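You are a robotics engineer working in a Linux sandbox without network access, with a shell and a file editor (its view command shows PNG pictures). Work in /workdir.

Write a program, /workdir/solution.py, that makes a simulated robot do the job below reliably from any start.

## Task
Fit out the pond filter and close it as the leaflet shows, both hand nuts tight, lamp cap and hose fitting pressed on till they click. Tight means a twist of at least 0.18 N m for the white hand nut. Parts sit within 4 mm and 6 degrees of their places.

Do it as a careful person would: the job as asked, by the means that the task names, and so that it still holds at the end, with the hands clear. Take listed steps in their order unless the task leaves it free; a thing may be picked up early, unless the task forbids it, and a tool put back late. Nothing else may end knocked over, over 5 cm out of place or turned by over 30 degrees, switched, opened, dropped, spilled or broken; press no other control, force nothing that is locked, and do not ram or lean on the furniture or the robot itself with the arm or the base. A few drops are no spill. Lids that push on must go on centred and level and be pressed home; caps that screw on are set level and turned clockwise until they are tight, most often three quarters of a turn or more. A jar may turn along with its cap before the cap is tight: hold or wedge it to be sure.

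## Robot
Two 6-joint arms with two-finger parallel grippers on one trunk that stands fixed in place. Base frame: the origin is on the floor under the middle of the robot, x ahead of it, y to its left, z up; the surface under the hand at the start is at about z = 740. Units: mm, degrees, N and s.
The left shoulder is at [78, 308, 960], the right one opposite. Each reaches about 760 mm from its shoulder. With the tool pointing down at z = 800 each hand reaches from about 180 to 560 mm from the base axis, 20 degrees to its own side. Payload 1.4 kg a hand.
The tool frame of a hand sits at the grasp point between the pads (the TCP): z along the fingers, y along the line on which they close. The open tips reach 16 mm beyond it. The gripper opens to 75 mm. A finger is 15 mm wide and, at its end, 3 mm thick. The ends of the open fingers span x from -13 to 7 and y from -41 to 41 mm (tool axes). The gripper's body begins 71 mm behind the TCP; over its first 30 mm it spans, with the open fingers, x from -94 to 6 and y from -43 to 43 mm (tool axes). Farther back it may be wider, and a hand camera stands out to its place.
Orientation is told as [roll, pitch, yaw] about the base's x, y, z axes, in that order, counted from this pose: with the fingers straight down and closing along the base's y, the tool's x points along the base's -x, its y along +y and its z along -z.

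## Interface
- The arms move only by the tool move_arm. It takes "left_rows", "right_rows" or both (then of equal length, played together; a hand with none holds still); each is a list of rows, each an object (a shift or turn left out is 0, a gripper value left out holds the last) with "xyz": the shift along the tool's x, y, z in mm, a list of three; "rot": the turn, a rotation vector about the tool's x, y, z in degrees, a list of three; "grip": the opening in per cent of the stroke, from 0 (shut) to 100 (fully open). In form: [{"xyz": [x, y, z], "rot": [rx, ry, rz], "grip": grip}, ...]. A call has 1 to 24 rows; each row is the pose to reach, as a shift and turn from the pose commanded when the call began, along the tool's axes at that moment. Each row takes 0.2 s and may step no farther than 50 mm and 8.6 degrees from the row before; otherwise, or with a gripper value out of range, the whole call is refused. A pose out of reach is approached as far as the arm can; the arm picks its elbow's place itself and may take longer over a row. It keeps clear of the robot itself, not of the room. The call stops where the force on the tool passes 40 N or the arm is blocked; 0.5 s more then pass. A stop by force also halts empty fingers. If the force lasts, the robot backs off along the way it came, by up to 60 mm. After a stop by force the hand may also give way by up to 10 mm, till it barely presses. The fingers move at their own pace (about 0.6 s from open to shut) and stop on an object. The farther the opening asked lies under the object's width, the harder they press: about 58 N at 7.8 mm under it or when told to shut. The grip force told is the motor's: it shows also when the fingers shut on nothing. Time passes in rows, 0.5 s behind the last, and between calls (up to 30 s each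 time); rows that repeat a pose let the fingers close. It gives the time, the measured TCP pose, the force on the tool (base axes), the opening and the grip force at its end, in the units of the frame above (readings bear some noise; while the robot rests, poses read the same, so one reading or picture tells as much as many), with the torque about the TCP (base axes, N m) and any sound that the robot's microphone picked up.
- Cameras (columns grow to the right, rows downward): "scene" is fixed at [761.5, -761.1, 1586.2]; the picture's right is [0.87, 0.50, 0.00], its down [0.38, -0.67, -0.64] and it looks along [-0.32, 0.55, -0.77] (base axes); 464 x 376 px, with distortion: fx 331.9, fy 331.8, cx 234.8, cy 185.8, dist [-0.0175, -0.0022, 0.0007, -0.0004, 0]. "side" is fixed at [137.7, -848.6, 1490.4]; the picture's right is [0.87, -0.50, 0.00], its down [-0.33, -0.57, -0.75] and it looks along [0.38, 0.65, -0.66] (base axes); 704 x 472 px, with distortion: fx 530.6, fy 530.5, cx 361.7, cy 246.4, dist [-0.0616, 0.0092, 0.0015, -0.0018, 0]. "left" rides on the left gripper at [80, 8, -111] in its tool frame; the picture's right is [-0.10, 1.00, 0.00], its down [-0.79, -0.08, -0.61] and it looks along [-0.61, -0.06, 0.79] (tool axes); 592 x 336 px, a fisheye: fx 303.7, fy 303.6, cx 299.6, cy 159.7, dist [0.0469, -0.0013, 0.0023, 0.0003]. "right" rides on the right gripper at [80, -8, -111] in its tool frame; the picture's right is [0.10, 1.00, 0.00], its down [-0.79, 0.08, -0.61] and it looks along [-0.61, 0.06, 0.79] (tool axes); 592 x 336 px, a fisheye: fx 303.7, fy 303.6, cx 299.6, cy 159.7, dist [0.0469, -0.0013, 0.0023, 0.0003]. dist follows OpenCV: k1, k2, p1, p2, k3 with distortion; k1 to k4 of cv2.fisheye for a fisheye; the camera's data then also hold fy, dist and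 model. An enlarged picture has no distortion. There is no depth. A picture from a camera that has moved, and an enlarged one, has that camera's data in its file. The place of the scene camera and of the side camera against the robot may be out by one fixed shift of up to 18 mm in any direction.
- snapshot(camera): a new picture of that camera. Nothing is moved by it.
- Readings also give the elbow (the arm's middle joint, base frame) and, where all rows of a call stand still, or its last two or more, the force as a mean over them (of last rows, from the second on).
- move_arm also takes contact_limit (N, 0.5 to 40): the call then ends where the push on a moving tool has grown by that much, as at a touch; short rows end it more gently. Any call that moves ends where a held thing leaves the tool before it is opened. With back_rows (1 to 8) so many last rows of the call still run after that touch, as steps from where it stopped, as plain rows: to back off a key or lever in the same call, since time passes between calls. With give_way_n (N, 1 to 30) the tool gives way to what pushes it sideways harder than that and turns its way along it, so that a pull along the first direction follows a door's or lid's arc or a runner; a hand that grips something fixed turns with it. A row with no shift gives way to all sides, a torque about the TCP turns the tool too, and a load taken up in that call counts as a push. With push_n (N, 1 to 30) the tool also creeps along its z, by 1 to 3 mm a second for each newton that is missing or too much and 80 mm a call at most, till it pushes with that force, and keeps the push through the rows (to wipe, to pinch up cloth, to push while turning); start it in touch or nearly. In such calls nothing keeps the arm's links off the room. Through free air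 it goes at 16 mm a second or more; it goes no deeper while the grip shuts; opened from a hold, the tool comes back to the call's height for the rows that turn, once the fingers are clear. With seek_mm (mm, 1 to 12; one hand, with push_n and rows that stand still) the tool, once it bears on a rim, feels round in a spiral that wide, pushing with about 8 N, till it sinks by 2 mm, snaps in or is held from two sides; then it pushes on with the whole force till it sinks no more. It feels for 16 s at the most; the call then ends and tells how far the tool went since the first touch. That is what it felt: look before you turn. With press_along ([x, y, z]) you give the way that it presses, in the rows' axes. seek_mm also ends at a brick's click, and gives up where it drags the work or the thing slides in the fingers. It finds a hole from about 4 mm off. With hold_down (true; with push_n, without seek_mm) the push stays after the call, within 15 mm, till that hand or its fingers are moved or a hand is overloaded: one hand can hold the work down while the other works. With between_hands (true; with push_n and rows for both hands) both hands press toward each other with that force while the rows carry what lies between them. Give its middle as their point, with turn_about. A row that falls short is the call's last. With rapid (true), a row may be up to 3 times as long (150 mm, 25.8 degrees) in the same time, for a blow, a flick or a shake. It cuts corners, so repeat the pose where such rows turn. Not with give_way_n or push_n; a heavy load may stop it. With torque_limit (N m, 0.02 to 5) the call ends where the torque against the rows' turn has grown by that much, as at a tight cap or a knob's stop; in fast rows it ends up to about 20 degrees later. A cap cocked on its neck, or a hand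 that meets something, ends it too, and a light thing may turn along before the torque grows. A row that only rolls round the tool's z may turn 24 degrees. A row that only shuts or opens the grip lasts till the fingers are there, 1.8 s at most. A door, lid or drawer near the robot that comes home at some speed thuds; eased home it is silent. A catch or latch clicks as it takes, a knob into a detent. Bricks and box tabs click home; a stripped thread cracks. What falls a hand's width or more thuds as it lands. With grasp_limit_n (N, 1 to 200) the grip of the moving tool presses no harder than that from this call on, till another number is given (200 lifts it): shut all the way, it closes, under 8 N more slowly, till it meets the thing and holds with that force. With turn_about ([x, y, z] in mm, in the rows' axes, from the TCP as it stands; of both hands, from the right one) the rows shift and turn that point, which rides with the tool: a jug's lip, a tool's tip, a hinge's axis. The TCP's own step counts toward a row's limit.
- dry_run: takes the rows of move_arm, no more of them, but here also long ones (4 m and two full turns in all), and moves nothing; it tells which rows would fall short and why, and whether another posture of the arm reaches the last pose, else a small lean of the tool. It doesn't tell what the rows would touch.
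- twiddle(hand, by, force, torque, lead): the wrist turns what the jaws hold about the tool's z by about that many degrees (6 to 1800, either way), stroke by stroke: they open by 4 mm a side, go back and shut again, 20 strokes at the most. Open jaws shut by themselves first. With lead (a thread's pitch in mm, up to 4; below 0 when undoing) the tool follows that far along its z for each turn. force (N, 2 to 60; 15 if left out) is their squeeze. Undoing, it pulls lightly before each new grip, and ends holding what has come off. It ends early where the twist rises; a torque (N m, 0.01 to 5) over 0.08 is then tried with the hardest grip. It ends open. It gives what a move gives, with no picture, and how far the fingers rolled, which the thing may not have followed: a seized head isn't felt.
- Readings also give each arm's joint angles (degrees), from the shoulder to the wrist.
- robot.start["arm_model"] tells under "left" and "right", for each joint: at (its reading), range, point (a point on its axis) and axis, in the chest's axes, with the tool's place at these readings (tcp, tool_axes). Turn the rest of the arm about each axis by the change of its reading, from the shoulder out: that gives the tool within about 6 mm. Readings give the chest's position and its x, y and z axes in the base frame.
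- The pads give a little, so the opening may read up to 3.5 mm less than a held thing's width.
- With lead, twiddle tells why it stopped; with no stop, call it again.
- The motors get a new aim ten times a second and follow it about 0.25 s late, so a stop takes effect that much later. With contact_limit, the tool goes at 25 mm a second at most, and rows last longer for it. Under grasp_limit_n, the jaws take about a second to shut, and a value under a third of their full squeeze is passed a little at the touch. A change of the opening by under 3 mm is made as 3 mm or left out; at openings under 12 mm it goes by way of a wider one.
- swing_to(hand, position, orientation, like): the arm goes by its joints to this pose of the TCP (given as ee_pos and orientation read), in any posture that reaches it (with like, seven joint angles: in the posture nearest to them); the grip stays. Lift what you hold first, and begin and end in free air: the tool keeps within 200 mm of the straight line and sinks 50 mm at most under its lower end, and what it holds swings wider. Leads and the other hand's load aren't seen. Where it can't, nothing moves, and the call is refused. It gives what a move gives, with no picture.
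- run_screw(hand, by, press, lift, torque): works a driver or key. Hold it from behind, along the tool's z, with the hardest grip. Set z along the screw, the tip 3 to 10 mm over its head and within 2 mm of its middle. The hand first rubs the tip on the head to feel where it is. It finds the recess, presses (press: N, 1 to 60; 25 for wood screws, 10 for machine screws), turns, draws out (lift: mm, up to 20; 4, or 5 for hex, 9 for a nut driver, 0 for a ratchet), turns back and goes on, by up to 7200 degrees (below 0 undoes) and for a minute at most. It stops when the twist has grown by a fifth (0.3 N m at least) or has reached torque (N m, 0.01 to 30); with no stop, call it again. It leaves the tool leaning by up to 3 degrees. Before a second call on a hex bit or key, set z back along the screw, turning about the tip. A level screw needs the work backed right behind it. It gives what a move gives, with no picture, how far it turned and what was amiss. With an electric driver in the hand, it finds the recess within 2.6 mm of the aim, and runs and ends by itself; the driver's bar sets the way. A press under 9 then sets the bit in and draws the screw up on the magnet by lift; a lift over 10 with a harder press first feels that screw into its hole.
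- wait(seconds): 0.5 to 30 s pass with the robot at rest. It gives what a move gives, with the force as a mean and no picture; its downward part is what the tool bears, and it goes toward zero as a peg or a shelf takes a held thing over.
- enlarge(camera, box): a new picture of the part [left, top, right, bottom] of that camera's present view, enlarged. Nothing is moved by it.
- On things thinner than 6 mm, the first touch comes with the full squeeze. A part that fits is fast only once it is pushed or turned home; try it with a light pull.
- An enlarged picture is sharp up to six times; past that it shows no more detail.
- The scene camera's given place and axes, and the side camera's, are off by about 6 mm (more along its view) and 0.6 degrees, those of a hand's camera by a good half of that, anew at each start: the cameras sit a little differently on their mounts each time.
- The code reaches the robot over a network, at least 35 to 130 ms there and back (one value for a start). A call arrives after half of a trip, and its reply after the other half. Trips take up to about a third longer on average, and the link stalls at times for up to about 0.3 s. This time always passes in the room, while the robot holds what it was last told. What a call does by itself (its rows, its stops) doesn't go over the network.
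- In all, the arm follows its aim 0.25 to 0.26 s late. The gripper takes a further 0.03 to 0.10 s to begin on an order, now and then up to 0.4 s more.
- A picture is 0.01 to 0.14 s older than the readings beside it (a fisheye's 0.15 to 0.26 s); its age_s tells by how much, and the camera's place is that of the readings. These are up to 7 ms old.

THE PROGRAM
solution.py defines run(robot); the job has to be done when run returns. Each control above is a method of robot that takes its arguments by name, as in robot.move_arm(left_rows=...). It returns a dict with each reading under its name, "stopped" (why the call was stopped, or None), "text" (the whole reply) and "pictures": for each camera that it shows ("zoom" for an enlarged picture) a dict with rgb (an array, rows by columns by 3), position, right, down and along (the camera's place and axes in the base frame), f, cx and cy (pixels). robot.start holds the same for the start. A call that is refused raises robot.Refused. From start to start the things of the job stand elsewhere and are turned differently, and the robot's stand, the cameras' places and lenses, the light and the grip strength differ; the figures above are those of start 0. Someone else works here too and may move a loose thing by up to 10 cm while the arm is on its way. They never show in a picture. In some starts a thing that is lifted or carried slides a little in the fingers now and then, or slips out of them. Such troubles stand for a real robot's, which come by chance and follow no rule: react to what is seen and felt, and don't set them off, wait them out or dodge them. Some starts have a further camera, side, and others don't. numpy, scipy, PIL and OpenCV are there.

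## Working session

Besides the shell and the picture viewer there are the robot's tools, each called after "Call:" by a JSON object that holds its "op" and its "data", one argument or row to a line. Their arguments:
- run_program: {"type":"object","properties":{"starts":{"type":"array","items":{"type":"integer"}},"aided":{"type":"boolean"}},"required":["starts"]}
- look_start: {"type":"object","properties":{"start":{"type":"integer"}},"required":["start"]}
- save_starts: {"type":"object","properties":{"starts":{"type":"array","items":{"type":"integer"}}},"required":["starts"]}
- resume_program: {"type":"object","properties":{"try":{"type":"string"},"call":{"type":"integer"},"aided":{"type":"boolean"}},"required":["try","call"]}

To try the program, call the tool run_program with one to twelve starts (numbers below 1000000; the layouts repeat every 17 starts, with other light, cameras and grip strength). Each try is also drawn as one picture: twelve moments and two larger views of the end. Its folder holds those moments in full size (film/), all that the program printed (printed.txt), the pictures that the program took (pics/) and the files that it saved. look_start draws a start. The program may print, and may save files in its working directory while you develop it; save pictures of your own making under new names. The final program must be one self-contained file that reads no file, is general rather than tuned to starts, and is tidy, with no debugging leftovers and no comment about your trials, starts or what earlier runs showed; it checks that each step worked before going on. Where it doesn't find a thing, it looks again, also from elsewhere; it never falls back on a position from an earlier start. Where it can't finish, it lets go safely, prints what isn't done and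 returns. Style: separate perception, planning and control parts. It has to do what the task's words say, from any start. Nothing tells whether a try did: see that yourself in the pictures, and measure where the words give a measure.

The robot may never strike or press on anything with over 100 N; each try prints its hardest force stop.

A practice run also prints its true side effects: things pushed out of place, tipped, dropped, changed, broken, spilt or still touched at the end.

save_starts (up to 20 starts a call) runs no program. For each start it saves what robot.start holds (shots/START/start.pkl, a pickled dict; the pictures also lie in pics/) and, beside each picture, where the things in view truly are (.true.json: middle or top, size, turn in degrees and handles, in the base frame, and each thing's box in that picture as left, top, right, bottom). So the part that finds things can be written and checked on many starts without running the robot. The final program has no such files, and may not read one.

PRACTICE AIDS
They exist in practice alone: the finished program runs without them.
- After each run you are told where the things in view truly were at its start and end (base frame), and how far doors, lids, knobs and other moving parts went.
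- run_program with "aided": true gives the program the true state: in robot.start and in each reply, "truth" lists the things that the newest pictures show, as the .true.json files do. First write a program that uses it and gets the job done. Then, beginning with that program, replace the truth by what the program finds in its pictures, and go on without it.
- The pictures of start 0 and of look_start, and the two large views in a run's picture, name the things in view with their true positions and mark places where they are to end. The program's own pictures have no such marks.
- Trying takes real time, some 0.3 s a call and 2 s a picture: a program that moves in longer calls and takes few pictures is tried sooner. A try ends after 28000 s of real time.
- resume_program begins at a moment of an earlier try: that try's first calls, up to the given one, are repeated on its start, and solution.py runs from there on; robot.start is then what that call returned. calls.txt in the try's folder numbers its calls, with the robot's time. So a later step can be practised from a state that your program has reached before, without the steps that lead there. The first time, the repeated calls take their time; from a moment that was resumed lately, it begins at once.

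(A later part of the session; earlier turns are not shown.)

```bash
cd /workdir; cat src/i_arm.py src/j_rig.py
```

```text
# ======================================================================================
# Control: one arm
# ======================================================================================

HOVER = 6.0
STIFFNESS = np.array([80, 80, 80, 10, 10, 10]) * 1000.0


class Trouble(Exception):
    """A step has not worked."""


class Drag:
    """Learns how far each joint trails its command: backward, forward, with gravity's load, and with a payload."""

    def __init__(self, chain):
        self.chain = chain
        self.values = np.r_[np.r_[-0.5, -0.25, -0.8, -1.15, -1.15, -0.9, 0.5, -0.2, 0.5, 1.1, 1.15, 0.9] * DEG,
                            np.r_[0, 1.2, 0.5, 1.1, 1.1, 0] * DEG, 0]
        self.covariance = np.diag(np.r_[[0.2 * DEG] * 12, [0.15 * DEG] * 3, [0.5 * DEG] * 3, 0] ** 2)

    def terms(self, angles, ways):
        load = abs(self.chain.levers(angles, HAND_WEIGHT_AT)) / 300
        return np.c_[np.diag(1 - ways) / 2, np.diag(1 + ways) / 2, np.diag(ways * load),
                     self.chain.levers(angles, PAD_MIDDLE) / STIFFNESS]

    def lead(self, angles, ways=np.zeros(6)):
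        return self.terms(angles, ways) @ self.values

    def bear(self, weight):
        self.values[-1], self.covariance[-1], self.covariance[:, -1] = weight, 0, 0
        self.covariance[-1, -1] = (0.4 * weight) ** 2

    def learn(self, angles, ways, misses):
        self.covariance[:12, :12] += np.diag(np.r_[ways < 0, ways > 0] * (0.06 * DEG) ** 2)
        terms = self.terms(angles, ways)[ways != 0]
        gain = np.linalg.solve(terms @ self.covariance @ terms.T + np.eye(len(terms)) * (0.2 * DEG) ** 2,
                               terms @ self.covariance).T
        self.values += gain @ np.clip(misses[ways != 0], -0.7 * DEG, 0.7 * DEG)
        self.covariance -= gain @ terms @ self.covariance


class Arm:
    """Drives an arm joint by joint, with commands that lead by as much as friction holds back."""

    DEAD_BAND = 0.035 * DEG
    SCATTER = np.array([1.3, 1.1, 1.9, 0.9, 0.5, 0.2])

    def __init__(self, robot, world, limb):
        self.robot, self.world, self.limb, self.chain, self.name = robot, world, limb, limb.chain, limb.name
        self.drag = Drag(limb.chain)
        self.command, self.command_is_exact = limb.angles, False
        self.reply = None

    def wake(self):
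        """Makes the commanded pose a known one. The hand must be in free air."""
        self.command, self.command_is_exact = self.limb.angles, True
        tool = self.chain.tool(self.command)
        angles = Rotation.from_matrix(tool[:3, :3] @ FINGERS_DOWN).as_euler("xyz", degrees=True)
        self.take(self.robot.swing_to(hand=self.name, position=tool[:3, 3].tolist(), orientation=angles.tolist()))

    def take(self, reply):
        self.reply = reply
        for limb in self.world.limbs.values():
            limb.read(reply)
        if reply["stopped"]:
            self.command, self.command_is_exact = self.limb.angles - self.yielding(self.load()), False
            raise Trouble(reply["stopped"])

    def load(self):
        """Force and torque on the tool, about the TCP and along the base's axes, in N and N mm."""
        force = self.reply.get(self.name + "_mean force", self.reply[self.name + "_wrist_force"])
        return np.r_[force, np.multiply(self.reply[self.name + "_wrist_torque"], 1000)]

    def slopes(self, point=np.zeros(3)):
        """How each joint's turn moves a point of the tool, along the base's axes."""
        turn = np.kron(np.eye(2), self.limb.frame[:3, :3])
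        return turn @ adjoint(pose(-point)) @ self.chain.jacobian(self.limb.true_angles())

    def yielding(self, load, point=np.zeros(3)):
        """How far the joints give way to a load on a point of the tool."""
        return self.slopes(point).T @ load / STIFFNESS

    def row_count(self, start, end, length, angle):
        step = step_between(self.chain.tool(start), self.chain.tool(end))
        return max(np.linalg.norm(step[:3]) / length, np.linalg.norm(step[3:]) / angle, abs(end - start).max() / angle)

    def send(self, commands, grip=None, **options):
        """Plays the postures as rows."""
        postures = []
        for start, end in zip([self.command] + commands, commands):
            postures += list(np.linspace(start, end, int(self.row_count(start, end, 45, 8 * DEG)) + 2)[1:])
        for first in range(0, len(postures), 24):
            origin, rows = self.chain.tool(self.command), []
            for self.command in postures[first:first + 24]:
                step = step_between(origin, self.chain.tool(self.command))
                rows.append({"xyz": step[:3].tolist(), "rot": (step[3:] / DEG).tolist()})
                if grip is not None:
                    rows[-1]["grip"] = float(np.clip(grip / STROKE * 100, 0, 100))
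            self.take(self.robot.move_arm(**{self.name + "_rows": rows}, **options))

    def follow(self, path, speed=1.0, grip=None, free=True, **options):
        """Moves through true postures and comes to rest. Free moves teach it the joints' friction."""
        offset = self.limb.angles - self.limb.readings_for(self.limb.true_angles())
        points = np.array([self.limb.angles] + [self.limb.readings_for(angles) + offset for angles in path])
        marks = np.cumsum([0] + [self.row_count(a, b, 36 * speed, 6.5 * DEG * speed) + 1e-6
                                 for a, b in zip(points, points[1:])])
        shares = np.linspace(0, 1, int(1.25 * marks[-1]) + 2)[1:]
        shares = shares - 0.25 * np.sin(2 * np.pi * shares) / (2 * np.pi) + 0.3 * shares ** 3 * (1 - shares)
        rows = np.column_stack([np.interp(shares * marks[-1], marks, column) for column in points.T])
        ways, turned_at, commands = np.zeros(6), points[0].copy(), []
        for row in rows:
            moving = abs(row - turned_at) > self.DEAD_BAND
            ways[moving], turned_at[moving] = np.sign(row - turned_at)[moving], row[moving]
            commands.append(row + self.drag.lead(row, ways))
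        if len(rows) > 3:
            self.limb.move_to(rows[-4])
        self.send(commands + [commands[-1]] * 3 + [rows[-1] + self.drag.lead(rows[-1])], grip, **options)
        if free:
            self.drag.learn(rows[-1], ways, rows[-1] - self.limb.angles)

    def slide(self, tool, speed=0.5, free=True, slack=4.0):
        """Moves straight to a true tool pose, or to within the slack of it."""
        start = self.limb.frame
        step = step_between(start, tool)
        count = int(max(np.linalg.norm(step[:3]) / 12, np.linalg.norm(step[3:]) / (4 * DEG))) + 1
        path = self.chain.solve(np.array([blend(start, tool, (k + 1) / count) for k in range(count)]))
        path = self.limb.within_limits(path)
        if np.linalg.norm((self.chain.tool(path[-1]) - tool)[:3, 3]) > slack:
            raise Trouble("the arm does not reach that far")
        self.follow(path, speed, free=free)

    def rise(self, height):
        self.slide(shifted(self.limb.frame, height * Z), 0.45, free=False, slack=height)

    def settle(self, goal, point, tolerances, axes=np.eye(3), hover=0.0, tries=8):
        """Turns the fewest and steadiest joints until a point of the tool is near enough to where the goal has it.

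        With hover, it aims at that height on the arc along which the shoulder alone brings the point to the goal.
        """
        subsets = sorted(map(np.array, itertools.product((False, True), repeat=6)), key=self.SCATTER.__matmul__)[1:]
        for _ in range(tries):
            slopes, here = self.slopes(point), self.limb.frame @ pose(point)
            miss = np.kron(np.eye(2), here[:3, :3]) @ step_between(here, goal @ pose(point))
            shear = np.eye(6)
            if hover:
                arc = slopes[:, 1] / slopes[2, 1]
                shear[:2, 2], miss = -arc[:2], miss + hover * arc
            weights = np.kron(np.eye(2), axes.T) @ shear / np.asarray(tolerances)[:, None]
            note("settle", (weights @ miss).round(1))
            if abs(weights @ miss).max() < 1:
                return True
            for joints in subsets:
                rows = weights @ slopes * joints
                change = np.linalg.solve(rows.T @ rows + np.eye(6) * 40, rows.T @ weights @ miss)
                if abs(weights @ (miss - slopes @ change)).max() < 0.75:
                    break
            self.follow([self.limb.within_limits(self.limb.true_angles() + change)], 0.4)
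        return False

    def drop(self, depth, point):
        """Lowers a point of the tool by the shoulder alone, which leaves the other joints where friction holds them."""
        self.follow([self.limb.true_angles() - np.eye(6)[1] * depth / self.slopes(point)[2, 1]], 0.15, free=False)

    def press(self, force, point):
        """Presses straight down with a point of the tool, and eases off again."""
        for share in np.linspace(0, 1, int(force / 9) + 2)[1:]:
            give = self.yielding(np.r_[-Z * force * share, 0, 0, 0], point)
            command = self.limb.angles + give + self.drag.lead(self.limb.angles, np.clip(give / DEG, -1, 1))
            self.send(list(np.linspace(self.command, command, 4)[1:]) + [command] * 2)
            note("press", force * share, self.load().round(1), self.limb.frame[:3, 3])
        self.relax()
        self.limb.shake()

    def twist(self, axis, wanted, most):
        """Turns clockwise about a vertical axis, in small steps. Tells whether the twist has reached what is wanted."""
        start, readings = self.limb.frame, self.limb.angles - self.limb.true_angles()
        rates = np.linalg.solve(self.slopes(apply(inverse(start), axis)), np.r_[0, 0, 0, -Z])
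        lead = self.drag.lead(self.limb.angles, np.clip(25 * rates, -1, 1))
        for angle in np.arange(1.5 * DEG, most, 1.5 * DEG):
            command = self.chain.solve(upright(axis, -angle) @ pose(-axis) @ start) + readings + lead
            self.send([(self.command + command) / 2] + [command] * 3)
            load = self.load()
            felt = load[5] + np.cross(self.limb.frame[:3, 3] - axis, load[:3])[2]
            note("twist", angle / DEG, (yaw_of(start) - yaw_of(self.limb.frame)) / DEG, felt)
            if felt > wanted:
                break
        self.relax()
        return felt > wanted

    def relax(self):
        self.send(list(np.linspace(self.command, self.limb.angles + self.drag.lead(self.limb.angles), 3)[1:]))

    def open(self, opening):
        self.drag.bear(0)
        self.send([self.limb.angles + self.drag.lead(self.limb.angles)], opening)

    def shut(self, squeeze):
        self.send([self.command], 0, grasp_limit_n=squeeze)


# ======================================================================================
# Control: both arms and their cameras
# ======================================================================================

# Place, heading and tilt of the left hand; the right hand takes their mirror images.
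PARK = (270, 380, 1050, -10, 15)
SURVEY = (PARK, (300, 150, 1030, -70, 5), (430, 80, 1030, -45, 20), (420, 210, 1050, -15, 20), (490, 340, 1040, 0, 28))
WIDE_BOX = [80, 0, 520, 190]


class Rig:
    """Moves the arms through free air and takes the pictures."""

    def __init__(self, robot, world):
        self.robot, self.world = robot, world
        self.arms = {limb: Arm(robot, world, limb) for limb in world.limbs.values()}
        self.lenses = {limb: robot.start["pictures"][name] for name, limb in world.limbs.items()}

    @staticmethod
    def posture(limb, x, y, z, yaw, tilt):
        side = np.sign(limb.chain.base[1])
        return limb.chain.solve(tool_pose((x, side * y, z), side * yaw * DEG, tilt * DEG))

    def shoot(self, limb, points=None):
        box = WIDE_BOX if points is None else fisheye_box(self.lenses[limb], limb.frame @ limb.mount.value, points)
        return self.world.picture(limb, self.robot.enlarge(camera=limb.name, box=box)["pictures"]["zoom"])

    def move(self, limb, posture, opening=None):
        """Takes an arm to a posture. False if there is no free way."""
        path = Space(self.world, limb, opening).path(posture)
        if path is None:
            return False
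        arm = self.arms[limb]
        if not arm.command_is_exact:
            arm.wake()
        arm.follow(path, grip=opening)
        return True

    def park(self, limb):
        posture = self.posture(limb, *PARK)
        return abs(limb.true_angles() - posture).max() < 5 * DEG or self.move(limb, posture)

    def go(self, limb, postures, opening=None):
        """Takes an arm to the first of the postures. The other arm makes way for all of them."""
        space = Space(self.world, limb, opening)
        space.bodies = []
        if space.clearance(np.array(postures)).min() < 28 or not self.move(limb, postures[0], opening):
            if not (self.park(self.world.other(limb)) and self.move(limb, postures[0], opening)):
                raise Trouble("there is no free way")

    def view(self, limb, points, **wishes):
        """Brings a hand's camera to where it sees the points."""
        postures = viewpoint(self.world, limb, points, **wishes)
        return any(abs(posture - limb.true_angles()).max() < 1e-6 or self.move(limb, posture) for posture in postures)

    def look_round(self, middle, count):
        """Pictures of the surroundings of a place, from several sides."""
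        points = middle + np.array([(x, y, z) for x in both(110) for y in both(110) for z in (0, 70)])
        pictures, sights = [], []
        limbs = sorted(self.arms, key=lambda limb: np.linalg.norm(limb.chain.base - middle))
        for limb in (limbs[0], limbs[0], limbs[1], limbs[0], limbs[1])[:count]:
            if self.view(limb, points, unlike=sights, distance=320):
                pictures.append(self.shoot(limb, points))
                sights.append(middle - pictures[-1].frame[:3, 3])
        return pictures

    def survey(self):
        pictures = []
        for limb in self.arms:
            for station in SURVEY:
                if self.move(limb, self.posture(limb, *station)):
                    pictures.append(self.shoot(limb))
                    self.world.observe_fingers(pictures[-1])
            self.park(limb)
        return pictures
```

```bash
cd /workdir; cat src/k_handling.py src/k_screwing.py src/l_job.py
```

```text
# ======================================================================================
# Control: taking and placing
# ======================================================================================


class Transfer:
    """One hand takes one thing and leaves it at a station."""

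    def __init__(self, rig, thing, leg):
        self.rig, self.world, self.thing, self.limb = rig, rig.world, thing, leg.limb
        self.arm, self.width, self.station = rig.arms[leg.limb], leg.grasp.width, leg.destination
        self.grip = inverse(thing.frame) @ leg.tool
        self.opening = self.width + 2 * GAP + 1
        self.twin, self.watcher = None, None

    def posture(self, tool):
        return self.limb.chain.solve(tool)

    def approach(self, lift, later=()):
        """Brings the open fingers round the thing. The other arm makes way for that and for the later postures."""
        thing, limb, arm = self.thing, self.limb, self.arm

        def tool(height):
            return shifted(thing.frame @ self.grip, height * Z)

        self.rig.go(limb, [self.posture(tool(lift)), self.posture(tool(0)), *later], self.opening)
        self.find_again(wide=True)
        top = apply(thing.frame, thing.shape.corners)[:, 2].max() - apply(tool(0), (0, 0, 16))[2]
        arm.slide(tool(min(lift, top + 9)))
        self.find_again()
        arm.settle(tool(min(lift, top + 9)), PAD_MIDDLE, np.r_[2, 2, 4, [2 * DEG] * 3])
        arm.slide(tool(1), 0.3)
        self.find_again()
        arm.settle(tool(0), PAD_MIDDLE, np.r_[1.3, 1.3, 1.5, [2 * DEG] * 3])

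    def close(self):
        self.arm.shut(self.thing.part.squeeze)
        note("shut", self.limb.opening, self.width)
        if not self.feels_thing():
            raise Trouble(f"the fingers missed the {self.thing.name}")

    def take(self, lift):
        self.approach(lift)
        self.close()
        self.world.clamp(self.thing, self.limb, self.grip)
        self.thing.width = self.width
        self.arm.drag.bear(self.thing.part.weight)
        self.arm.rise(lift)

    def feels_thing(self):
        return -min(5.5, self.width / 2) < self.limb.opening - self.width < 3

    def back_out(self, source):
        """Takes the hand up into free air after a setback, with the thing if it still has it."""
        thing, limb = self.thing, self.limb
        if thing.holder is limb:
            self.arm.shut(thing.part.squeeze)
            if not self.feels_thing():
                nearest = min((source, self.station), key=lambda s: np.linalg.norm((s.frame - thing.frame)[:2, 3]))
                frame = pose(np.r_[thing.frame[:2, 3], nearest.frame[2, 3]], thing.frame[:3, :3])
                self.world.put(thing, frame, spread(10, 10))
        if thing.holder is not limb and limb.opening < self.opening - 3:
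            self.arm.open(self.opening)
        heights = np.arange(0, 131, 10.0)
        postures = self.posture(np.array([shifted(limb.frame, height * Z) for height in heights]))
        gaps = Space(self.world, limb, alone=True).clearance(limb.within_limits(postures))
        if gaps[0] < 12:
            self.arm.rise(heights[np.minimum(gaps, 16).argmax()])

    def find_again(self, wide=False):
        thing = self.thing
        if wide:
            picture = self.rig.shoot(self.limb)
            self.world.observe_fingers(picture)
            self.world.observe(picture, self.world.things["tank"])
        heading = thing.part.has_heading(thing.frame)
        picture = self.rig.shoot(self.limb, around(thing, 8))
        if not self.world.track(picture, thing, resting(thing.frame, 0.5, 0.3 * heading), resting(thing.frame, 6, 6 * heading)):
            raise Trouble(f"the {thing.name} is not where it was")

    def goal(self, height):
        """The tool's pose that has the thing so high over the station."""
        return shifted(self.station.frame @ self.twin, height * Z) @ inverse(self.thing.unknown.value)

    @property
    def height(self):
        return self.thing.frame[2, 3] - self.station.frame[2, 3]

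    @property
    def foot(self):
        return self.thing.unknown.value[:3, 3]

    def bring(self):
        thing, limb, station = self.thing, self.limb, self.station
        access = Access(self.world, limb, thing, station, [Grasp(inverse(thing.unknown.value), self.width, 0)], 0.2)
        access.check()
        if np.isinf(access.costs[0]):
            raise Trouble(f"the {thing.name} can't be put down as it is held")
        self.twin = thing.part.twins[access.all_costs[0].argmin()]
        postures = [self.posture(self.goal(height)) for height in (station.lift, station.lift / 2, 0)]
        self.rig.go(limb, postures)
        if station.holder:
            other = self.world.other(limb)
            points = np.vstack([apply(thing.frame, thing.shape.corners[::7]), self.rim_points()])
            keep_off = [body for posture in postures for body in limb.bodies(posture)]
            sight = thing.frame[:3, 3] - (limb.frame @ limb.mount.value)[:3, 3]
            if self.rig.view(other, points, hidden=[thing, station.holder], keep_off=keep_off, unlike=[sight]):
                self.watcher = other

    def rim_points(self):
        tank = self.world.things["tank"].frame
        middle = np.clip(apply(inverse(tank), self.station.frame[:3, 3])[0], -85, 85)
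        return apply(tank, [(middle + x, y, LID_TOP) for x in both(75) for y in both(75)])

    def shoot(self, limb):
        points = around(self.thing, 8)
        return self.rig.shoot(limb, np.vstack([points, self.rim_points()]) if self.station.holder else points)

    def measure_holder(self, picture, stirred):
        tank, lid = self.world.things["tank"], self.world.things["lid"]
        for thing in (tank, lid) if lid.holder is tank else (tank,):
            self.world.track(picture, thing, resting(thing.frame, 0.25, 0.08, 0) * stirred, resting(thing.frame, 5, 3), 0.55)

    def inspect(self, free=False):
        """Measures the held thing against what it goes into, with both cameras."""
        thing, seen = self.thing, []
        for limb in filter(None, (self.limb, self.watcher)):
            picture = self.shoot(limb)
            if self.station.holder:
                self.measure_holder(picture, not seen)
            seen.append(self.world.track(picture, thing, in_fingers(thing, (0.3, 0.1, 0.3), (0.1, 0.4, 0.1)) * (not seen),
                                         in_fingers(thing, (4, 0.3, 4), (1, 7, 1)) if free else None))
        if free and not any(seen):
            raise Trouble(f"the {thing.name} can't be seen in the hand")
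        note("inspect", self)

    def lower_to(self, height):
        """Goes straight up or down, in steps so short that what blocks the thing is not pressed hard."""
        for level in np.linspace(self.height, height, int(abs(height - self.height) / 26) + 2)[1:]:
            self.arm.slide(self.goal(level), 0.35, free=False)
            if self.height > level + 9:
                return False
        return True

    def enter(self, height, *play):
        """Gets the thing through a gate, and tries anew if it lands on the edge."""
        turn = min(play) / self.thing.shape.high[:2].max() if self.thing.part.symmetry in (1, 2) else 1.0
        tolerances = np.r_[play, 3, 1.5 * DEG, 1.5 * DEG, turn]
        for attempt in range(8):
            if self.height < height - 3.5:
                return
            if abs(self.height - height - HOVER) > 4:
                if not self.lower_to(height + HOVER + 1):
                    raise Trouble(f"the {self.thing.name} is caught on the way down")
            if min(play) < 1.4 or attempt:
                self.aim(height, tolerances * (3, 3, 1, 1, 1, 3))
                self.inspect()
            self.aim(height, tolerances, 0.5 * max(0, attempt - 1) * rotation(Z * 2.4 * attempt)[0])
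            self.arm.drop(self.height - height + 7, self.foot)
            note("dropped", height, self.height)
            if self.height > height - 3.5 and height < 30 and self.station.push > 8:
                self.arm.press(0.6 * self.station.push, self.foot)
                note("pushed", height, self.height)
            if self.height > height - 3.5:
                self.arm.drop(self.height - height - HOVER, self.foot)
        raise Trouble(f"the {self.thing.name} does not go in")

    def aim(self, height, tolerances, aside=0.0):
        self.arm.settle(shifted(self.goal(height), aside), self.foot, tolerances, self.station.frame[:3, :3], HOVER)

    def put_down(self):
        self.inspect(free=True)
        for gate in self.station.gates:
            self.enter(*gate)
        if not self.station.gates:
            self.lower_to(HOVER + 1)
            self.aim(0, np.r_[3, 3, 3, [1.5 * DEG] * 2, 4 * DEG])
        self.lower_to(-2 if self.station.holder else -3.5)
        self.arm.press(max(self.station.push, 2), self.foot)
        note("seated", self.height)
        if not self.station.holder:
            return
        self.inspect()
        if self.height > 3.5:
            raise Trouble(f"the {self.thing.name} does not go home")

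    def let_go(self):
        thing, limb, world = self.thing, self.limb, self.world
        self.arm.relax()
        world.hand_over(thing, self.station.holder, spread(0.5, 0.5) if self.station.holder else spread(1.5, 2))
        if not self.station.holder:
            world.pin(thing.estimate(), self.station.frame @ self.twin, resting(thing.frame, 50, 50))
        self.arm.open(self.opening)
        self.arm.rise(self.station.lift)
        for viewer in filter(None, (limb, self.watcher)):
            picture = self.shoot(viewer)
            if self.station.holder:
                self.measure_holder(picture, viewer is limb)
            world.track(picture, thing, spread(0.7, 0.7), None)
        note("left", self)


def around(thing, margin):
    """The corners of a box round a thing."""
    low, high = thing.shape.low - margin, thing.shape.high + margin
    return apply(thing.frame, list(itertools.product(*zip(low, high))))


class Screwing(Transfer):
    """One hand turns a nut that sits on its stud, stroke by stroke, until it is tight."""

    PITCH, STIFF, TIGHT = 1.25, 0.35, 450.0

    def __init__(self, rig, thing, leg, reach):
        super().__init__(rig, thing, leg)
        self.reach, self.stance = reach, inverse(self.station.frame) @ leg.tool
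        self.grip = inverse(thing.frame) @ self.tool(0)
        self.twin, self.gripped_at = np.eye(4), 0.0

    def tool(self, yaw, sink=0.0):
        """The pose in which the hand holds the nut, turned clockwise by yaw from the middle of its swing."""
        return self.station.frame @ upright((0, 0, self.height - sink), -yaw) @ self.stance

    @property
    def yaw(self):
        return -yaw_of(inverse(self.station.frame) @ self.limb.frame @ inverse(self.stance))

    def swing(self, end, speed, sink=0.0, **options):
        yaws = np.linspace(self.yaw, end, int(abs(end - self.yaw) / (5 * DEG)) + 2)[1:]
        tools = np.array([self.tool(yaw, sink) for yaw in yaws])
        self.arm.follow(self.limb.within_limits(self.posture(tools)), speed, free=False, **options)

    def grip_at(self, yaw):
        """Opens the fingers, swings to yaw and takes the nut anew."""
        thing = self.thing
        self.arm.open(self.opening)
        self.swing(yaw, 1.0)
        picture = self.shoot(self.limb)
        self.measure_holder(picture, True)
        if not self.world.track(picture, thing, spread((0.1, 0.1, 0.2), (0.1, 0.1, 3)), spread((0.5, 0.5, 2), (1, 1, 12))):
            self.find_again()
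        self.arm.settle(self.tool(yaw), PAD_MIDDLE, np.r_[1.3, 1.3, 1.5, 2 * DEG, 2 * DEG, 4 * DEG])
        self.close()
        self.gripped_at = self.yaw

    def count_turn(self):
        turn = self.yaw - self.gripped_at
        self.thing.unknown.value = self.thing.unknown.value @ upright(-Z * self.PITCH * turn / (2 * np.pi), -turn)
        self.gripped_at += turn
        note("turned", turn / DEG, self.height)

    def stroke(self, end):
        """Turns the nut, and tells whether it became stiff on the way."""
        try:
            self.swing(end, 0.6, 1.5, torque_limit=self.STIFF)
        except Trouble as trouble:
            if "torque" not in str(trouble):
                raise
            return True
        finally:
            self.count_turn()
        return False

    def run(self):
        self.approach(24, self.posture(np.array([self.tool(share * self.reach) for share in (-1, -0.5, 0.5, 1)])))
        turned = 0.0
        while turned < 10 * 2 * np.pi:
            reach = self.reach if self.height > 4.2 else min(self.reach, 30 * DEG)
            turned += 2 * reach
            self.grip_at(-reach)
            if not self.stroke(reach):
                continue
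            self.grip_at(-8 * DEG)
            tight = self.arm.twist(self.station.frame[:3, 3], self.TIGHT, 26 * DEG)
            self.count_turn()
            if tight and self.height < 6:
                return self.let_go()
            if tight:
                self.stroke(-self.reach)
        raise Trouble(f"the {self.thing.name} does not get tight")


# ======================================================================================
# Control: the job
# ======================================================================================


class Job:
    def __init__(self, robot):
        self.world = Map(robot.start, job_parts())
        self.rig = Rig(robot, self.world)
        self.things = self.world.things
        self.seats = seats(self.things)
        self.done = []

    def get_bearings(self):
        for name, place in IN_RACK.items():
            thing = self.things[name]
            leeway = spread(0.7, (0.3, 1.5, 0.3)) if thing.part.symmetry else spread((0.7, 0.7, 0.3), (0.7, 0.7, 0))
            self.world.put(thing, pose(place), leeway, self.things["rack"])
        chart(self.world, self.rig.survey())

    def where(self, thing):
        """The station at which a thing is now."""
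        seat = self.seats[thing.name]
        if thing.holder in self.rig.arms:
            return Station(None, thing.frame)
        return Station(thing.holder, thing.unknown.value, seat.lift if thing.holder is seat.holder else 45.0)

    def find_again(self, thing, stations):
        middle = np.r_[thing.frame[:2, 3], TABLE_Z]
        for look in (lambda: self.rig.look_round(middle, 2), lambda: self.rig.look_round(middle, 5), self.rig.survey):
            thing.placed = True
            if review(self.world, look(), thing, middle, stations):
                return
        raise Trouble(f"the {thing.name} can't be found")

    def fit(self, name):
        thing, seat = self.things[name], self.seats[name]
        source = self.where(thing)
        for _ in range(9):
            in_hand = thing.holder in self.rig.arms
            source = source if in_hand else self.where(thing)
            leg = first_leg(self.world, thing, self.where(thing), seat, askew_rests(self.things["tank"]) if name == "lid" else ())
            if leg is None:
                raise Trouble(f"the {name} is out of reach")
            note("leg", thing.route)
            transfer = Transfer(self.rig, thing, leg)
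            try:
                if not in_hand:
                    transfer.take(source.lift)
                transfer.bring()
                transfer.put_down()
                transfer.let_go()
                if leg.destination is seat:
                    return
            except Trouble as trouble:
                note("trouble", trouble)
                transfer.back_out(source)
                if thing.holder is not leg.limb:
                    self.find_again(thing, [station for station in (source, leg.destination) if station.holder])
        raise Trouble(f"the {name} could not be fitted")

    def tighten(self, name):
        nut, seat = self.things[name], self.seats[name]
        station = Station(seat.holder, shifted(seat.local, (LID_TOP - THREAD_TOP) * Z), 24)
        for _ in range(4):
            leg, reach = screwing_leg(self.world, nut, station)
            if leg is None:
                raise Trouble(f"the {name} is out of reach")
            note("leg", leg.limb.name, reach / DEG, np.arccos(-leg.tool[2, 2]) / DEG)
            screwing = Screwing(self.rig, nut, leg, reach)
            try:
                return screwing.run()
            except Trouble as trouble:
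                note("trouble", trouble)
                screwing.back_out(seat)
        raise Trouble(f"the {name} could not be tightened")

    def run(self):
        if not self.things["tank"].known:
            self.get_bearings()
        for name in self.seats:
            if name not in self.done:
                note("begin", self, name)
                self.fit(name)
                if "nut" in name:
                    self.tighten(name)
                self.done.append(name)


def run(robot):
    Job(robot).run()
```

```bash
cd /workdir; cat src/f_map.py src/g_search.py
```

```text
# ======================================================================================
# Perception: the map
# ======================================================================================

MODEL_NOISE = spread(0.15, 0.05)


class Thing:
    """One thing of the job. Its pose is kept relative to its holder: a limb, a thing or none."""

    def __init__(self, name, part, kalman):
        self.name, self.part, self.shape = name, part, part.shape
        self.unknown = kalman.add(np.eye(4), np.zeros((6, 6)))
        self.holder, self.placed, self.width = None, False, 0.0

    @property
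    def known(self):
        return self.placed and (self.holder.known if isinstance(self.holder, Thing) else True)

    def rides_on(self, other):
        return self.holder is other or (isinstance(self.holder, Thing) and self.holder.rides_on(other))

    def estimate(self):
        return self.holder.estimate() @ self.unknown.estimate() if self.holder else self.unknown.estimate()

    @property
    def frame(self):
        return self.holder.frame @ self.unknown.value if self.holder else self.unknown.value


def in_fingers(thing, lengths, angles):
    """Covariance of a held thing, from standard deviations at the pads, along the tool's axes."""
    to_thing = adjoint(inverse(thing.unknown.value) @ pose(PAD_MIDDLE))
    return to_thing @ spread(lengths, angles) @ to_thing.T


class Map:
    """All that is known about the things, the arms and the latest pictures."""

    def __init__(self, start, parts):
        self.filter = Filter()
        self.limbs = {name: Limb(name, start, self.filter) for name in ("left", "right")}
        self.things = {name: Thing(name, part, self.filter) for name, part in parts.items()}
        self.cameras = collections.deque(self.filter.add(np.eye(4), np.zeros((6, 6))) for _ in range(14))

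    def other(self, limb):
        return next(other for other in self.limbs.values() if other is not limb)

    def picture(self, limb, data):
        """Takes in a picture that the limb has just taken. It can be used until fourteen more have come."""
        picture = Picture(data)
        self.cameras.rotate()
        picture.camera, picture.limb = self.cameras[0], limb
        self.filter.assign(picture.camera, limb.estimate() @ limb.mount.estimate())
        picture.hand = limb.bodies()[0][0]
        picture.robot = [(TRUNK, np.eye(4))] + self.other(limb).bodies()
        picture.balance(self.bodies(picture))
        return picture

    def bodies(self, picture, without=None, riders=True):
        result = [(thing.shape, thing.frame) for thing in self.things.values()
                  if thing.known and thing is not without and (riders or not thing.rides_on(without))]
        if not self.things["table"].known:
            result.append((BARE_TABLE, np.eye(4)))
        result.append((picture.hand, picture.frame @ inverse(picture.limb.mount.value)))
        return result + picture.robot

    def whole(self, thing):
        """The shape of a thing together with all that rides on it."""
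        shape = thing.shape
        for rider in self.things.values():
            if rider.placed and rider.rides_on(thing):
                shape = shape.joined(rider.shape, inverse(thing.frame) @ rider.frame)
        return shape

    def put(self, thing, frame, covariance, holder=None):
        self.filter.assign(thing.unknown, Estimate(frame))
        self.filter.loosen(thing.unknown.span, covariance)
        thing.holder, thing.placed = holder, True

    def hand_over(self, thing, holder, covariance):
        estimate = holder.estimate().inverse() @ thing.estimate() if holder else thing.estimate()
        self.filter.assign(thing.unknown, estimate)
        self.filter.loosen(thing.unknown.span, covariance)
        thing.holder = holder

    def clamp(self, thing, limb, tool):
        """Gives a thing to a hand whose fingers have shut on it: they centre it and square it up."""
        free = np.array([1, 0, 1, 0, 1, 0])
        held = limb.estimate().inverse() @ thing.estimate() @ Estimate(tool)
        held = Estimate(nudged(np.eye(4), step_between(np.eye(4), held.frame) * free), held.slopes * free[:, None])
        self.filter.assign(thing.unknown, held @ Estimate(inverse(tool)))
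        thing.holder = limb
        self.filter.loosen(thing.unknown.span, in_fingers(thing, (0.8, 0.4, 0.8), (0.7, 1.0, 0.7)))

    def take_in(self, estimate, fit):
        self.filter.update(estimate, fit.information, fit.gradient, MODEL_NOISE)

    def pin(self, estimate, frame, covariance):
        """Takes in that an estimate lies near a frame, as a touch tells."""
        gradient = np.linalg.solve(self.filter.doubt(estimate) + covariance, step_between(estimate.frame, frame))
        self.filter.update(estimate, np.linalg.inv(covariance), gradient, np.zeros((6, 6)))

    def observe(self, picture, thing, shape=None, least=0.55):
        """Fits a thing in a picture and, if the edges bear the fit out, corrects the map by it."""
        estimate = picture.camera.estimate().inverse() @ thing.estimate()
        others = self.bodies(picture, thing, riders=shape is None or shape is thing.shape)
        fit = Fit(picture, shape or thing.shape, thing.frame, self.filter.doubt(estimate) + MODEL_NOISE, others)
        if fit.support > least:
            self.take_in(estimate, fit)
        return fit

    def track(self, picture, thing, usual, unusual, alert=0.85):
        """Observes a thing that has moved by the usual covariance or, if that fits badly, by the unusual one.

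        Tells whether it was found; None if too little of it shows.
        """
        estimate = picture.camera.estimate().inverse() @ thing.estimate()
        others, prior = self.bodies(picture, thing), self.filter.doubt(estimate) + MODEL_NOISE
        if agreement(picture, thing.shape, thing.frame, others)[1] < 500:
            return None

        def attempt(moved):
            fit = Fit(picture, thing.shape, thing.frame, prior + moved, others)
            return fit.support * min(1, agreement(picture, thing.shape, fit.frame, others)[0] / 0.6), fit, moved

        best = attempt(usual)
        if best[1].count == 0:
            return None
        if best[0] < alert and unusual is not None:
            other = attempt(unusual)
            best = other if other[0] > max(best[0] + 0.06 + 12 / (other[1].count + 1), 0.65) else best
        merit, fit, moved = best
        note("track", picture, thing, fit, merit, moved is unusual)
        if merit > 0.55:
            self.filter.loosen(thing.unknown.span, moved)
            self.take_in(estimate, fit)
        return merit > 0.55

    def observe_in(self, pictures, thing, shape=None):
        """Observes a thing in several pictures, beginning with the one that shows most of it."""
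        areas = [agreement(picture, thing.shape, thing.frame, self.bodies(picture, thing))[1] for picture in pictures]
        return [self.observe(pictures[k], thing, shape) for k in np.argsort(areas)[::-1][:6] if areas[k] > 150]

    def observe_fingers(self, picture):
        """Finds out how the camera sits on its hand."""
        estimate = picture.limb.mount.estimate().inverse()
        fit = Fit(picture, picture.hand, picture.frame @ estimate.frame, self.filter.doubt(estimate) + MODEL_NOISE, [])
        if fit.support > 0.85:
            self.filter.update(estimate, fit.information / 4, fit.gradient, MODEL_NOISE)
        return fit.support > 0.85



# ======================================================================================
# Perception: searching for things
# ======================================================================================

CELL = np.array([6.0, 6.0, 9.0])
LEVELS = 13


def resting(frame, shift, yaw, lean=0.2):
    """Covariance of a thing that rests on something level, in the thing's own axes."""
    turn = np.kron(np.eye(2), frame[:3, :3])
    return turn.T @ spread((shift, shift, 0.3), (lean, lean, yaw)) @ turn


def agreement(picture, shape, frame, others):
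    """How well the colours fit where the picture should show the shape, and how many pixels that is."""
    corners = apply(inverse(picture.frame) @ frame, shape.corners)
    pixels = picture.pixels(corners)
    low, high = np.clip(pixels.min(0), 0, picture.size - 1), np.clip(pixels.max(0), 0, picture.size - 1)
    if (high - low).min() < 4 or corners[:, 2].max() < 30:
        return 0.0, 0.0
    pixels = low + picture.grid(20) / picture.size * (high - low)
    _, material, _, owner = picture.cast([(shape, frame)] + others, pixels)
    own = (owner == 0) & (material != ANY)
    if own.sum() < 6:
        return 0.0, 0.0
    fits = likeness(picture.sample(picture.rgb, pixels[None, own])[0], material[own])
    shares = np.bincount(material[own])[material[own]] ** -0.5
    return float(np.average(np.minimum(fits / 0.6, 1), weights=shares)), own.mean() * (high - low).prod()


def judge(world, pictures, thing, frame, most=3):
    """The merit of a guess at a resting thing's pose, once it is fitted in the pictures that show most of it."""
    shape = world.whole(thing)
    others = {picture: world.bodies(picture, thing, riders=False) for picture in pictures}
    areas = {picture: agreement(picture, shape, frame, others[picture])[1] for picture in pictures}
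    best = [picture for picture in sorted(areas, key=areas.get, reverse=True)[:most] if areas[picture] > 150]
    merits, own = [], resting(frame, 4 + shape.radius / 25, 7 * thing.part.has_heading(frame)) + MODEL_NOISE
    for picture in best:
        camera = world.filter.doubt(picture.camera.estimate().inverse() @ Estimate(frame))
        fit = Fit(picture, shape, frame, own + camera, others[picture])
        merits.append(fit.support * agreement(picture, shape, fit.frame, others[picture])[0])
    return np.average(merits, weights=[areas[picture] ** 0.5 for picture in best]) if best else 0.0


@functools.lru_cache(maxsize=32)
def template(shape, rest_number):
    """Points with materials and weights: for the resting shape's inside and, below zero, for the air round it."""
    rng, rest = np.random.default_rng(0), shape.rests[rest_number]
    corners = apply(rest, shape.corners)
    points = rng.uniform(corners.min(0) - (18, 18, 0), corners.max(0) + (18, 18, 0), (30000, 3))
    points = points[points[:, 2] < LEVELS * CELL[2]]
    local, materials = apply(inverse(rest), points), np.full(len(points), ANY)
    for solid in shape.solids:
        materials[solid.distance(local) < 0] = MATERIAL_INDEX[solid.material]
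    gaps = Solid(corners, "any").distance(points)
    air = np.flatnonzero((gaps > 7) & (gaps < 18))
    rows = []
    for material in set(materials) - {ANY}:
        own = np.flatnonzero(materials == material)
        own = own[:int(60 * (len(own) / (materials != ANY).sum()) ** 0.5)]
        if len(own) > 3:
            nearest = np.linalg.norm(points[air[:1500], None] - points[own], axis=2).argmin(0)
            rows += [(points[own], material, 1.0), (points[air[nearest]], material, -0.7)]
    total = sum(len(some) for some, _, weight in rows if weight > 0)
    return [(some, material, weight / total) for some, material, weight in rows]


class Sight:
    """A coarse copy of a picture, with what the map expects in it and where a grid's points fall."""

    COUNT = 197

    def __init__(self, picture, points, bodies):
        self.picture, self.pixels = picture, picture.grid(self.COUNT)
        self.colours = cv2.resize(picture.rgb, (self.COUNT,) * 2, interpolation=cv2.INTER_AREA).reshape(-1, 3)
        self.depth, self.novelty = np.full(len(self.pixels), np.inf), np.full(len(self.pixels), 0.5)
        local = apply(inverse(picture.frame), points).astype(np.float32)
        pixels = picture.pixels(local)
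        cells = np.clip(pixels / picture.size * self.COUNT, 0, self.COUNT - 1).astype(np.int32)
        self.index = cells[:, 1] * self.COUNT + cells[:, 0]
        self.distance = np.where(picture.shows(pixels) & (local[:, 2] > 30), np.linalg.norm(local, axis=1), 1e9)
        self.expect(bodies)

    def expect(self, bodies):
        depth, material, _, _ = self.picture.cast(bodies, self.pixels)
        nearer = depth < self.depth
        self.depth[nearer] = depth[nearer]
        self.novelty[nearer] = np.where(material[nearer] == ANY, 0.5,
                                        1 - 0.8 * likeness(self.colours[nearer], material[nearer]))
        self.weight = ((self.distance < np.minimum(self.depth[self.index] + 4, 1e4)) * 400 / self.distance).astype("f4")

    def evidence(self, material):
        return (likeness(self.colours, material) * self.novelty).astype("f4")[self.index] * self.weight


class Search:
    """Looks in some pictures for things that rest on the table, between two of its corners."""

    def __init__(self, world, pictures, low=(90, -760), high=(900, 760), floor=TABLE_Z):
        self.world, self.pictures = world, pictures
        self.origin = np.r_[low, floor]
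        self.counts = np.r_[np.subtract(high, low) / CELL[:2] + 1, LEVELS].astype(int)
        points = self.origin + (np.indices(self.counts).reshape(3, -1).T + (0, 0, 0.5)) * CELL
        self.sights = [Sight(picture, points, world.bodies(picture)) for picture in pictures]

    def volume(self, material):
        total = sum(sight.evidence(material) for sight in self.sights)
        return ((total + 0.03) / (sum(sight.weight for sight in self.sights) + 0.3)).reshape(self.counts)

    def proposals(self, part, shape, rest_numbers, count=4):
        """The likeliest poses, the best first."""
        margin = int(2 * shape.radius / CELL[0]) + 5
        volumes, found = {}, []
        for number in rest_numbers:
            rest = shape.rests[number]
            yaws = part.distinct_yaws(rest)
            scores = np.zeros((len(yaws), *self.counts[:2]), "f4")
            for points, material, weight in template(shape, number):
                if material not in volumes:
                    volumes[material] = np.pad(self.volume(material).transpose(2, 0, 1),
                                               ((0, 0), (margin, margin), (margin, margin)))
                for score, turn in zip(scores, turns(Z, yaws)):
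                    for i, j, k in np.floor(points @ turn.T / CELL + (margin + 0.5, margin + 0.5, 0)).astype(int):
                        score += weight * volumes[material][k, i:i + self.counts[0], j:j + self.counts[1]]
            for _ in range(count):
                which, i, j = np.unravel_index(scores.argmax(), scores.shape)
                found.append((scores[which, i, j], upright(self.origin + CELL * (i, j, 0), yaws[which]) @ rest))
                alike = abs(wrapped(yaws - yaws[which])) < 50 * DEG
                scores[alike, max(i - 4, 0):i + 5, max(j - 4, 0):j + 5] = -1
        found.sort(key=lambda entry: -entry[0])
        return [frame for score, frame in found if score > max(0.06, 0.6 * found[0][0])][:2 * count]

    def best(self, thing, rest_numbers=(0,)):
        """The merit and the pose of the proposal that fits best."""
        shape = self.world.whole(thing)
        judged = [(judge(self.world, self.pictures, thing, frame), frame)
                  for frame in self.proposals(thing.part, shape, rest_numbers)]
        thing.merits = [round(entry[0], 2) for entry in judged]
        return max(judged, key=lambda entry: entry[0], default=(0, None))

    def enter(self, thing, frame):
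        shape = self.world.whole(thing)
        self.world.put(thing, frame, resting(frame, 7 + shape.radius / 25, 8 * thing.part.has_heading(frame)))
        self.world.observe_in(self.pictures, thing, shape)
        for sight in self.sights:
            sight.expect([(shape, thing.frame)])

    def find(self, thing, rest_numbers=(0,), least=0.5):
        """Puts a thing that isn't on the map where it fits best, if it fits well enough anywhere."""
        merit, frame = self.best(thing, rest_numbers)
        if merit > least:
            self.enter(thing, frame)
        return merit > least

    def find_table(self):
        """Finds the table by its far and its right edge, where the wood ends."""
        wood = sum(likeness(sight.colours, MATERIAL_INDEX["wood"])[sight.index] * sight.weight
                   for sight in self.sights).reshape(self.counts)[..., 0]
        seen = sum(sight.weight for sight in self.sights).reshape(self.counts)[..., 0]
        table, step = self.world.things["table"], np.r_[[1.0] * 6, [-1.0] * 6]
        edges = []
        for axis, sign in ((0, -1), (1, 1)):
            profile = wood.sum(1 - axis) / (seen.sum(1 - axis) + 1)
            rise = sign * np.convolve(profile, step, "valid")
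            half = slice(len(rise) * 2 // 3, None) if sign < 0 else slice(0, len(rise) // 4)
            edges.append(self.origin[axis] + CELL[axis] * (np.arange(len(rise))[half][rise[half].argmax()] + 5.5))
        frame = upright((edges[0] - TABLE_SIZE[0] / 2, edges[1] + TABLE_SIZE[1] / 2, TABLE_Z))
        self.world.put(table, frame, spread((10, 10, 0.1), (0.02, 0.02, 1.5)))
        fits = self.world.observe_in(self.pictures, table)
        table.placed = np.median([fit.support for fit in fits]) > 0.5
        return table.placed


def turn_if_reversed(world, pictures, thing):
    """Turns a thing end for end on the map if the pictures bear that out better."""
    merits = np.zeros(2)
    for picture in pictures:
        others = world.bodies(picture, thing)
        for k, frame in enumerate((thing.frame, thing.frame @ upright((0, 0, 0), np.pi))):
            colours, area = agreement(picture, thing.shape, frame, others)
            if area > 1000:
                merits[k] += colours * Fit(picture, thing.shape, frame, spread(1, 0.3), others).support * area ** 0.5
    thing.flip = (merits / merits.max()).round(2)
    if merits[1] > merits[0]:
        world.filter.assign(thing.unknown, thing.unknown.estimate() @ Estimate(upright((0, 0, 0), np.pi)))


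def find_tank(world, pictures):
    """Looks for the tank in single pictures, as the arms may not be calibrated yet, and tries it in all."""
    tank, found = world.things["tank"], []
    greens = [likeness(picture.rgb[::8, ::8], MATERIAL_INDEX["tank"]).mean() for picture in pictures]
    for k in np.argsort(greens)[::-1][:5]:
        search = Search(world, [pictures[k]])
        merit, frame = search.best(tank)
        if merit > 0.55:
            found.append((min(merit, judge(world, pictures, tank, frame, 5) + 0.1), search, frame))
        if found and found[-1][0] > 0.85:
            break
    merit, search, frame = max(found, key=lambda entry: entry[0], default=(0, None, None))
    if merit > 0.62:
        search.enter(tank, frame)
        for limb in sorted(world.limbs.values(), key=lambda limb: limb is not search.pictures[0].limb):
            world.observe_in([picture for picture in pictures if picture.limb is limb], tank, world.whole(tank))
        turn_if_reversed(world, pictures, tank)
    return tank.known


def review(world, pictures, lost, middle, stations=()):
    """Finds a lost thing near a place or at one of the stations, and whatever else has been moved there."""
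    lost.placed, moved = False, []
    for thing in world.things.values():
        if thing.known and not thing.holder and thing.name != "table":
            sight = max(agreement(picture, thing.shape, thing.frame, world.bodies(picture, thing))[1] for picture in pictures)
            if sight > 12 * thing.shape.radius + 200 and judge(world, pictures, thing, thing.frame) < 0.42:
                moved.append(thing)
    for thing in moved:
        thing.placed = False
    search = Search(world, pictures, middle[:2] - 260, middle[:2] + 260)
    for thing in moved:
        if not search.find(thing, range(len(thing.shape.rests)) if thing.part.holds else (0,), 0.55):
            thing.placed = True
    options = [(judge(world, pictures, lost, station.frame) + 0.05, station.holder, station.frame) for station in stations]
    merit, frame = search.best(lost, range(len(lost.shape.rests)))
    merit, holder, frame = max(options + [(merit, None, frame)], key=lambda option: option[0])
    note("review", [thing.name for thing in moved], [round(option[0], 2) for option in options], lost.merits, frame)
    if merit > 0.52:
        search.enter(lost, frame)
        world.hand_over(lost, holder, spread(0.3, 0.3))
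    return lost.placed


def chart(world, pictures):
    """Looks in the pictures for all that isn't on the map yet."""
    things = world.things
    if not (things["tank"].known or find_tank(world, pictures)):
        return
    search = Search(world, pictures, high=(980, 760))
    for thing in things.values():
        if not thing.placed and thing is not things["table"]:
            search.find(thing, range(len(thing.shape.rests)) if thing.name == "hose fitting" else (0,))
    if not things["table"].known:
        search.find_table()
```

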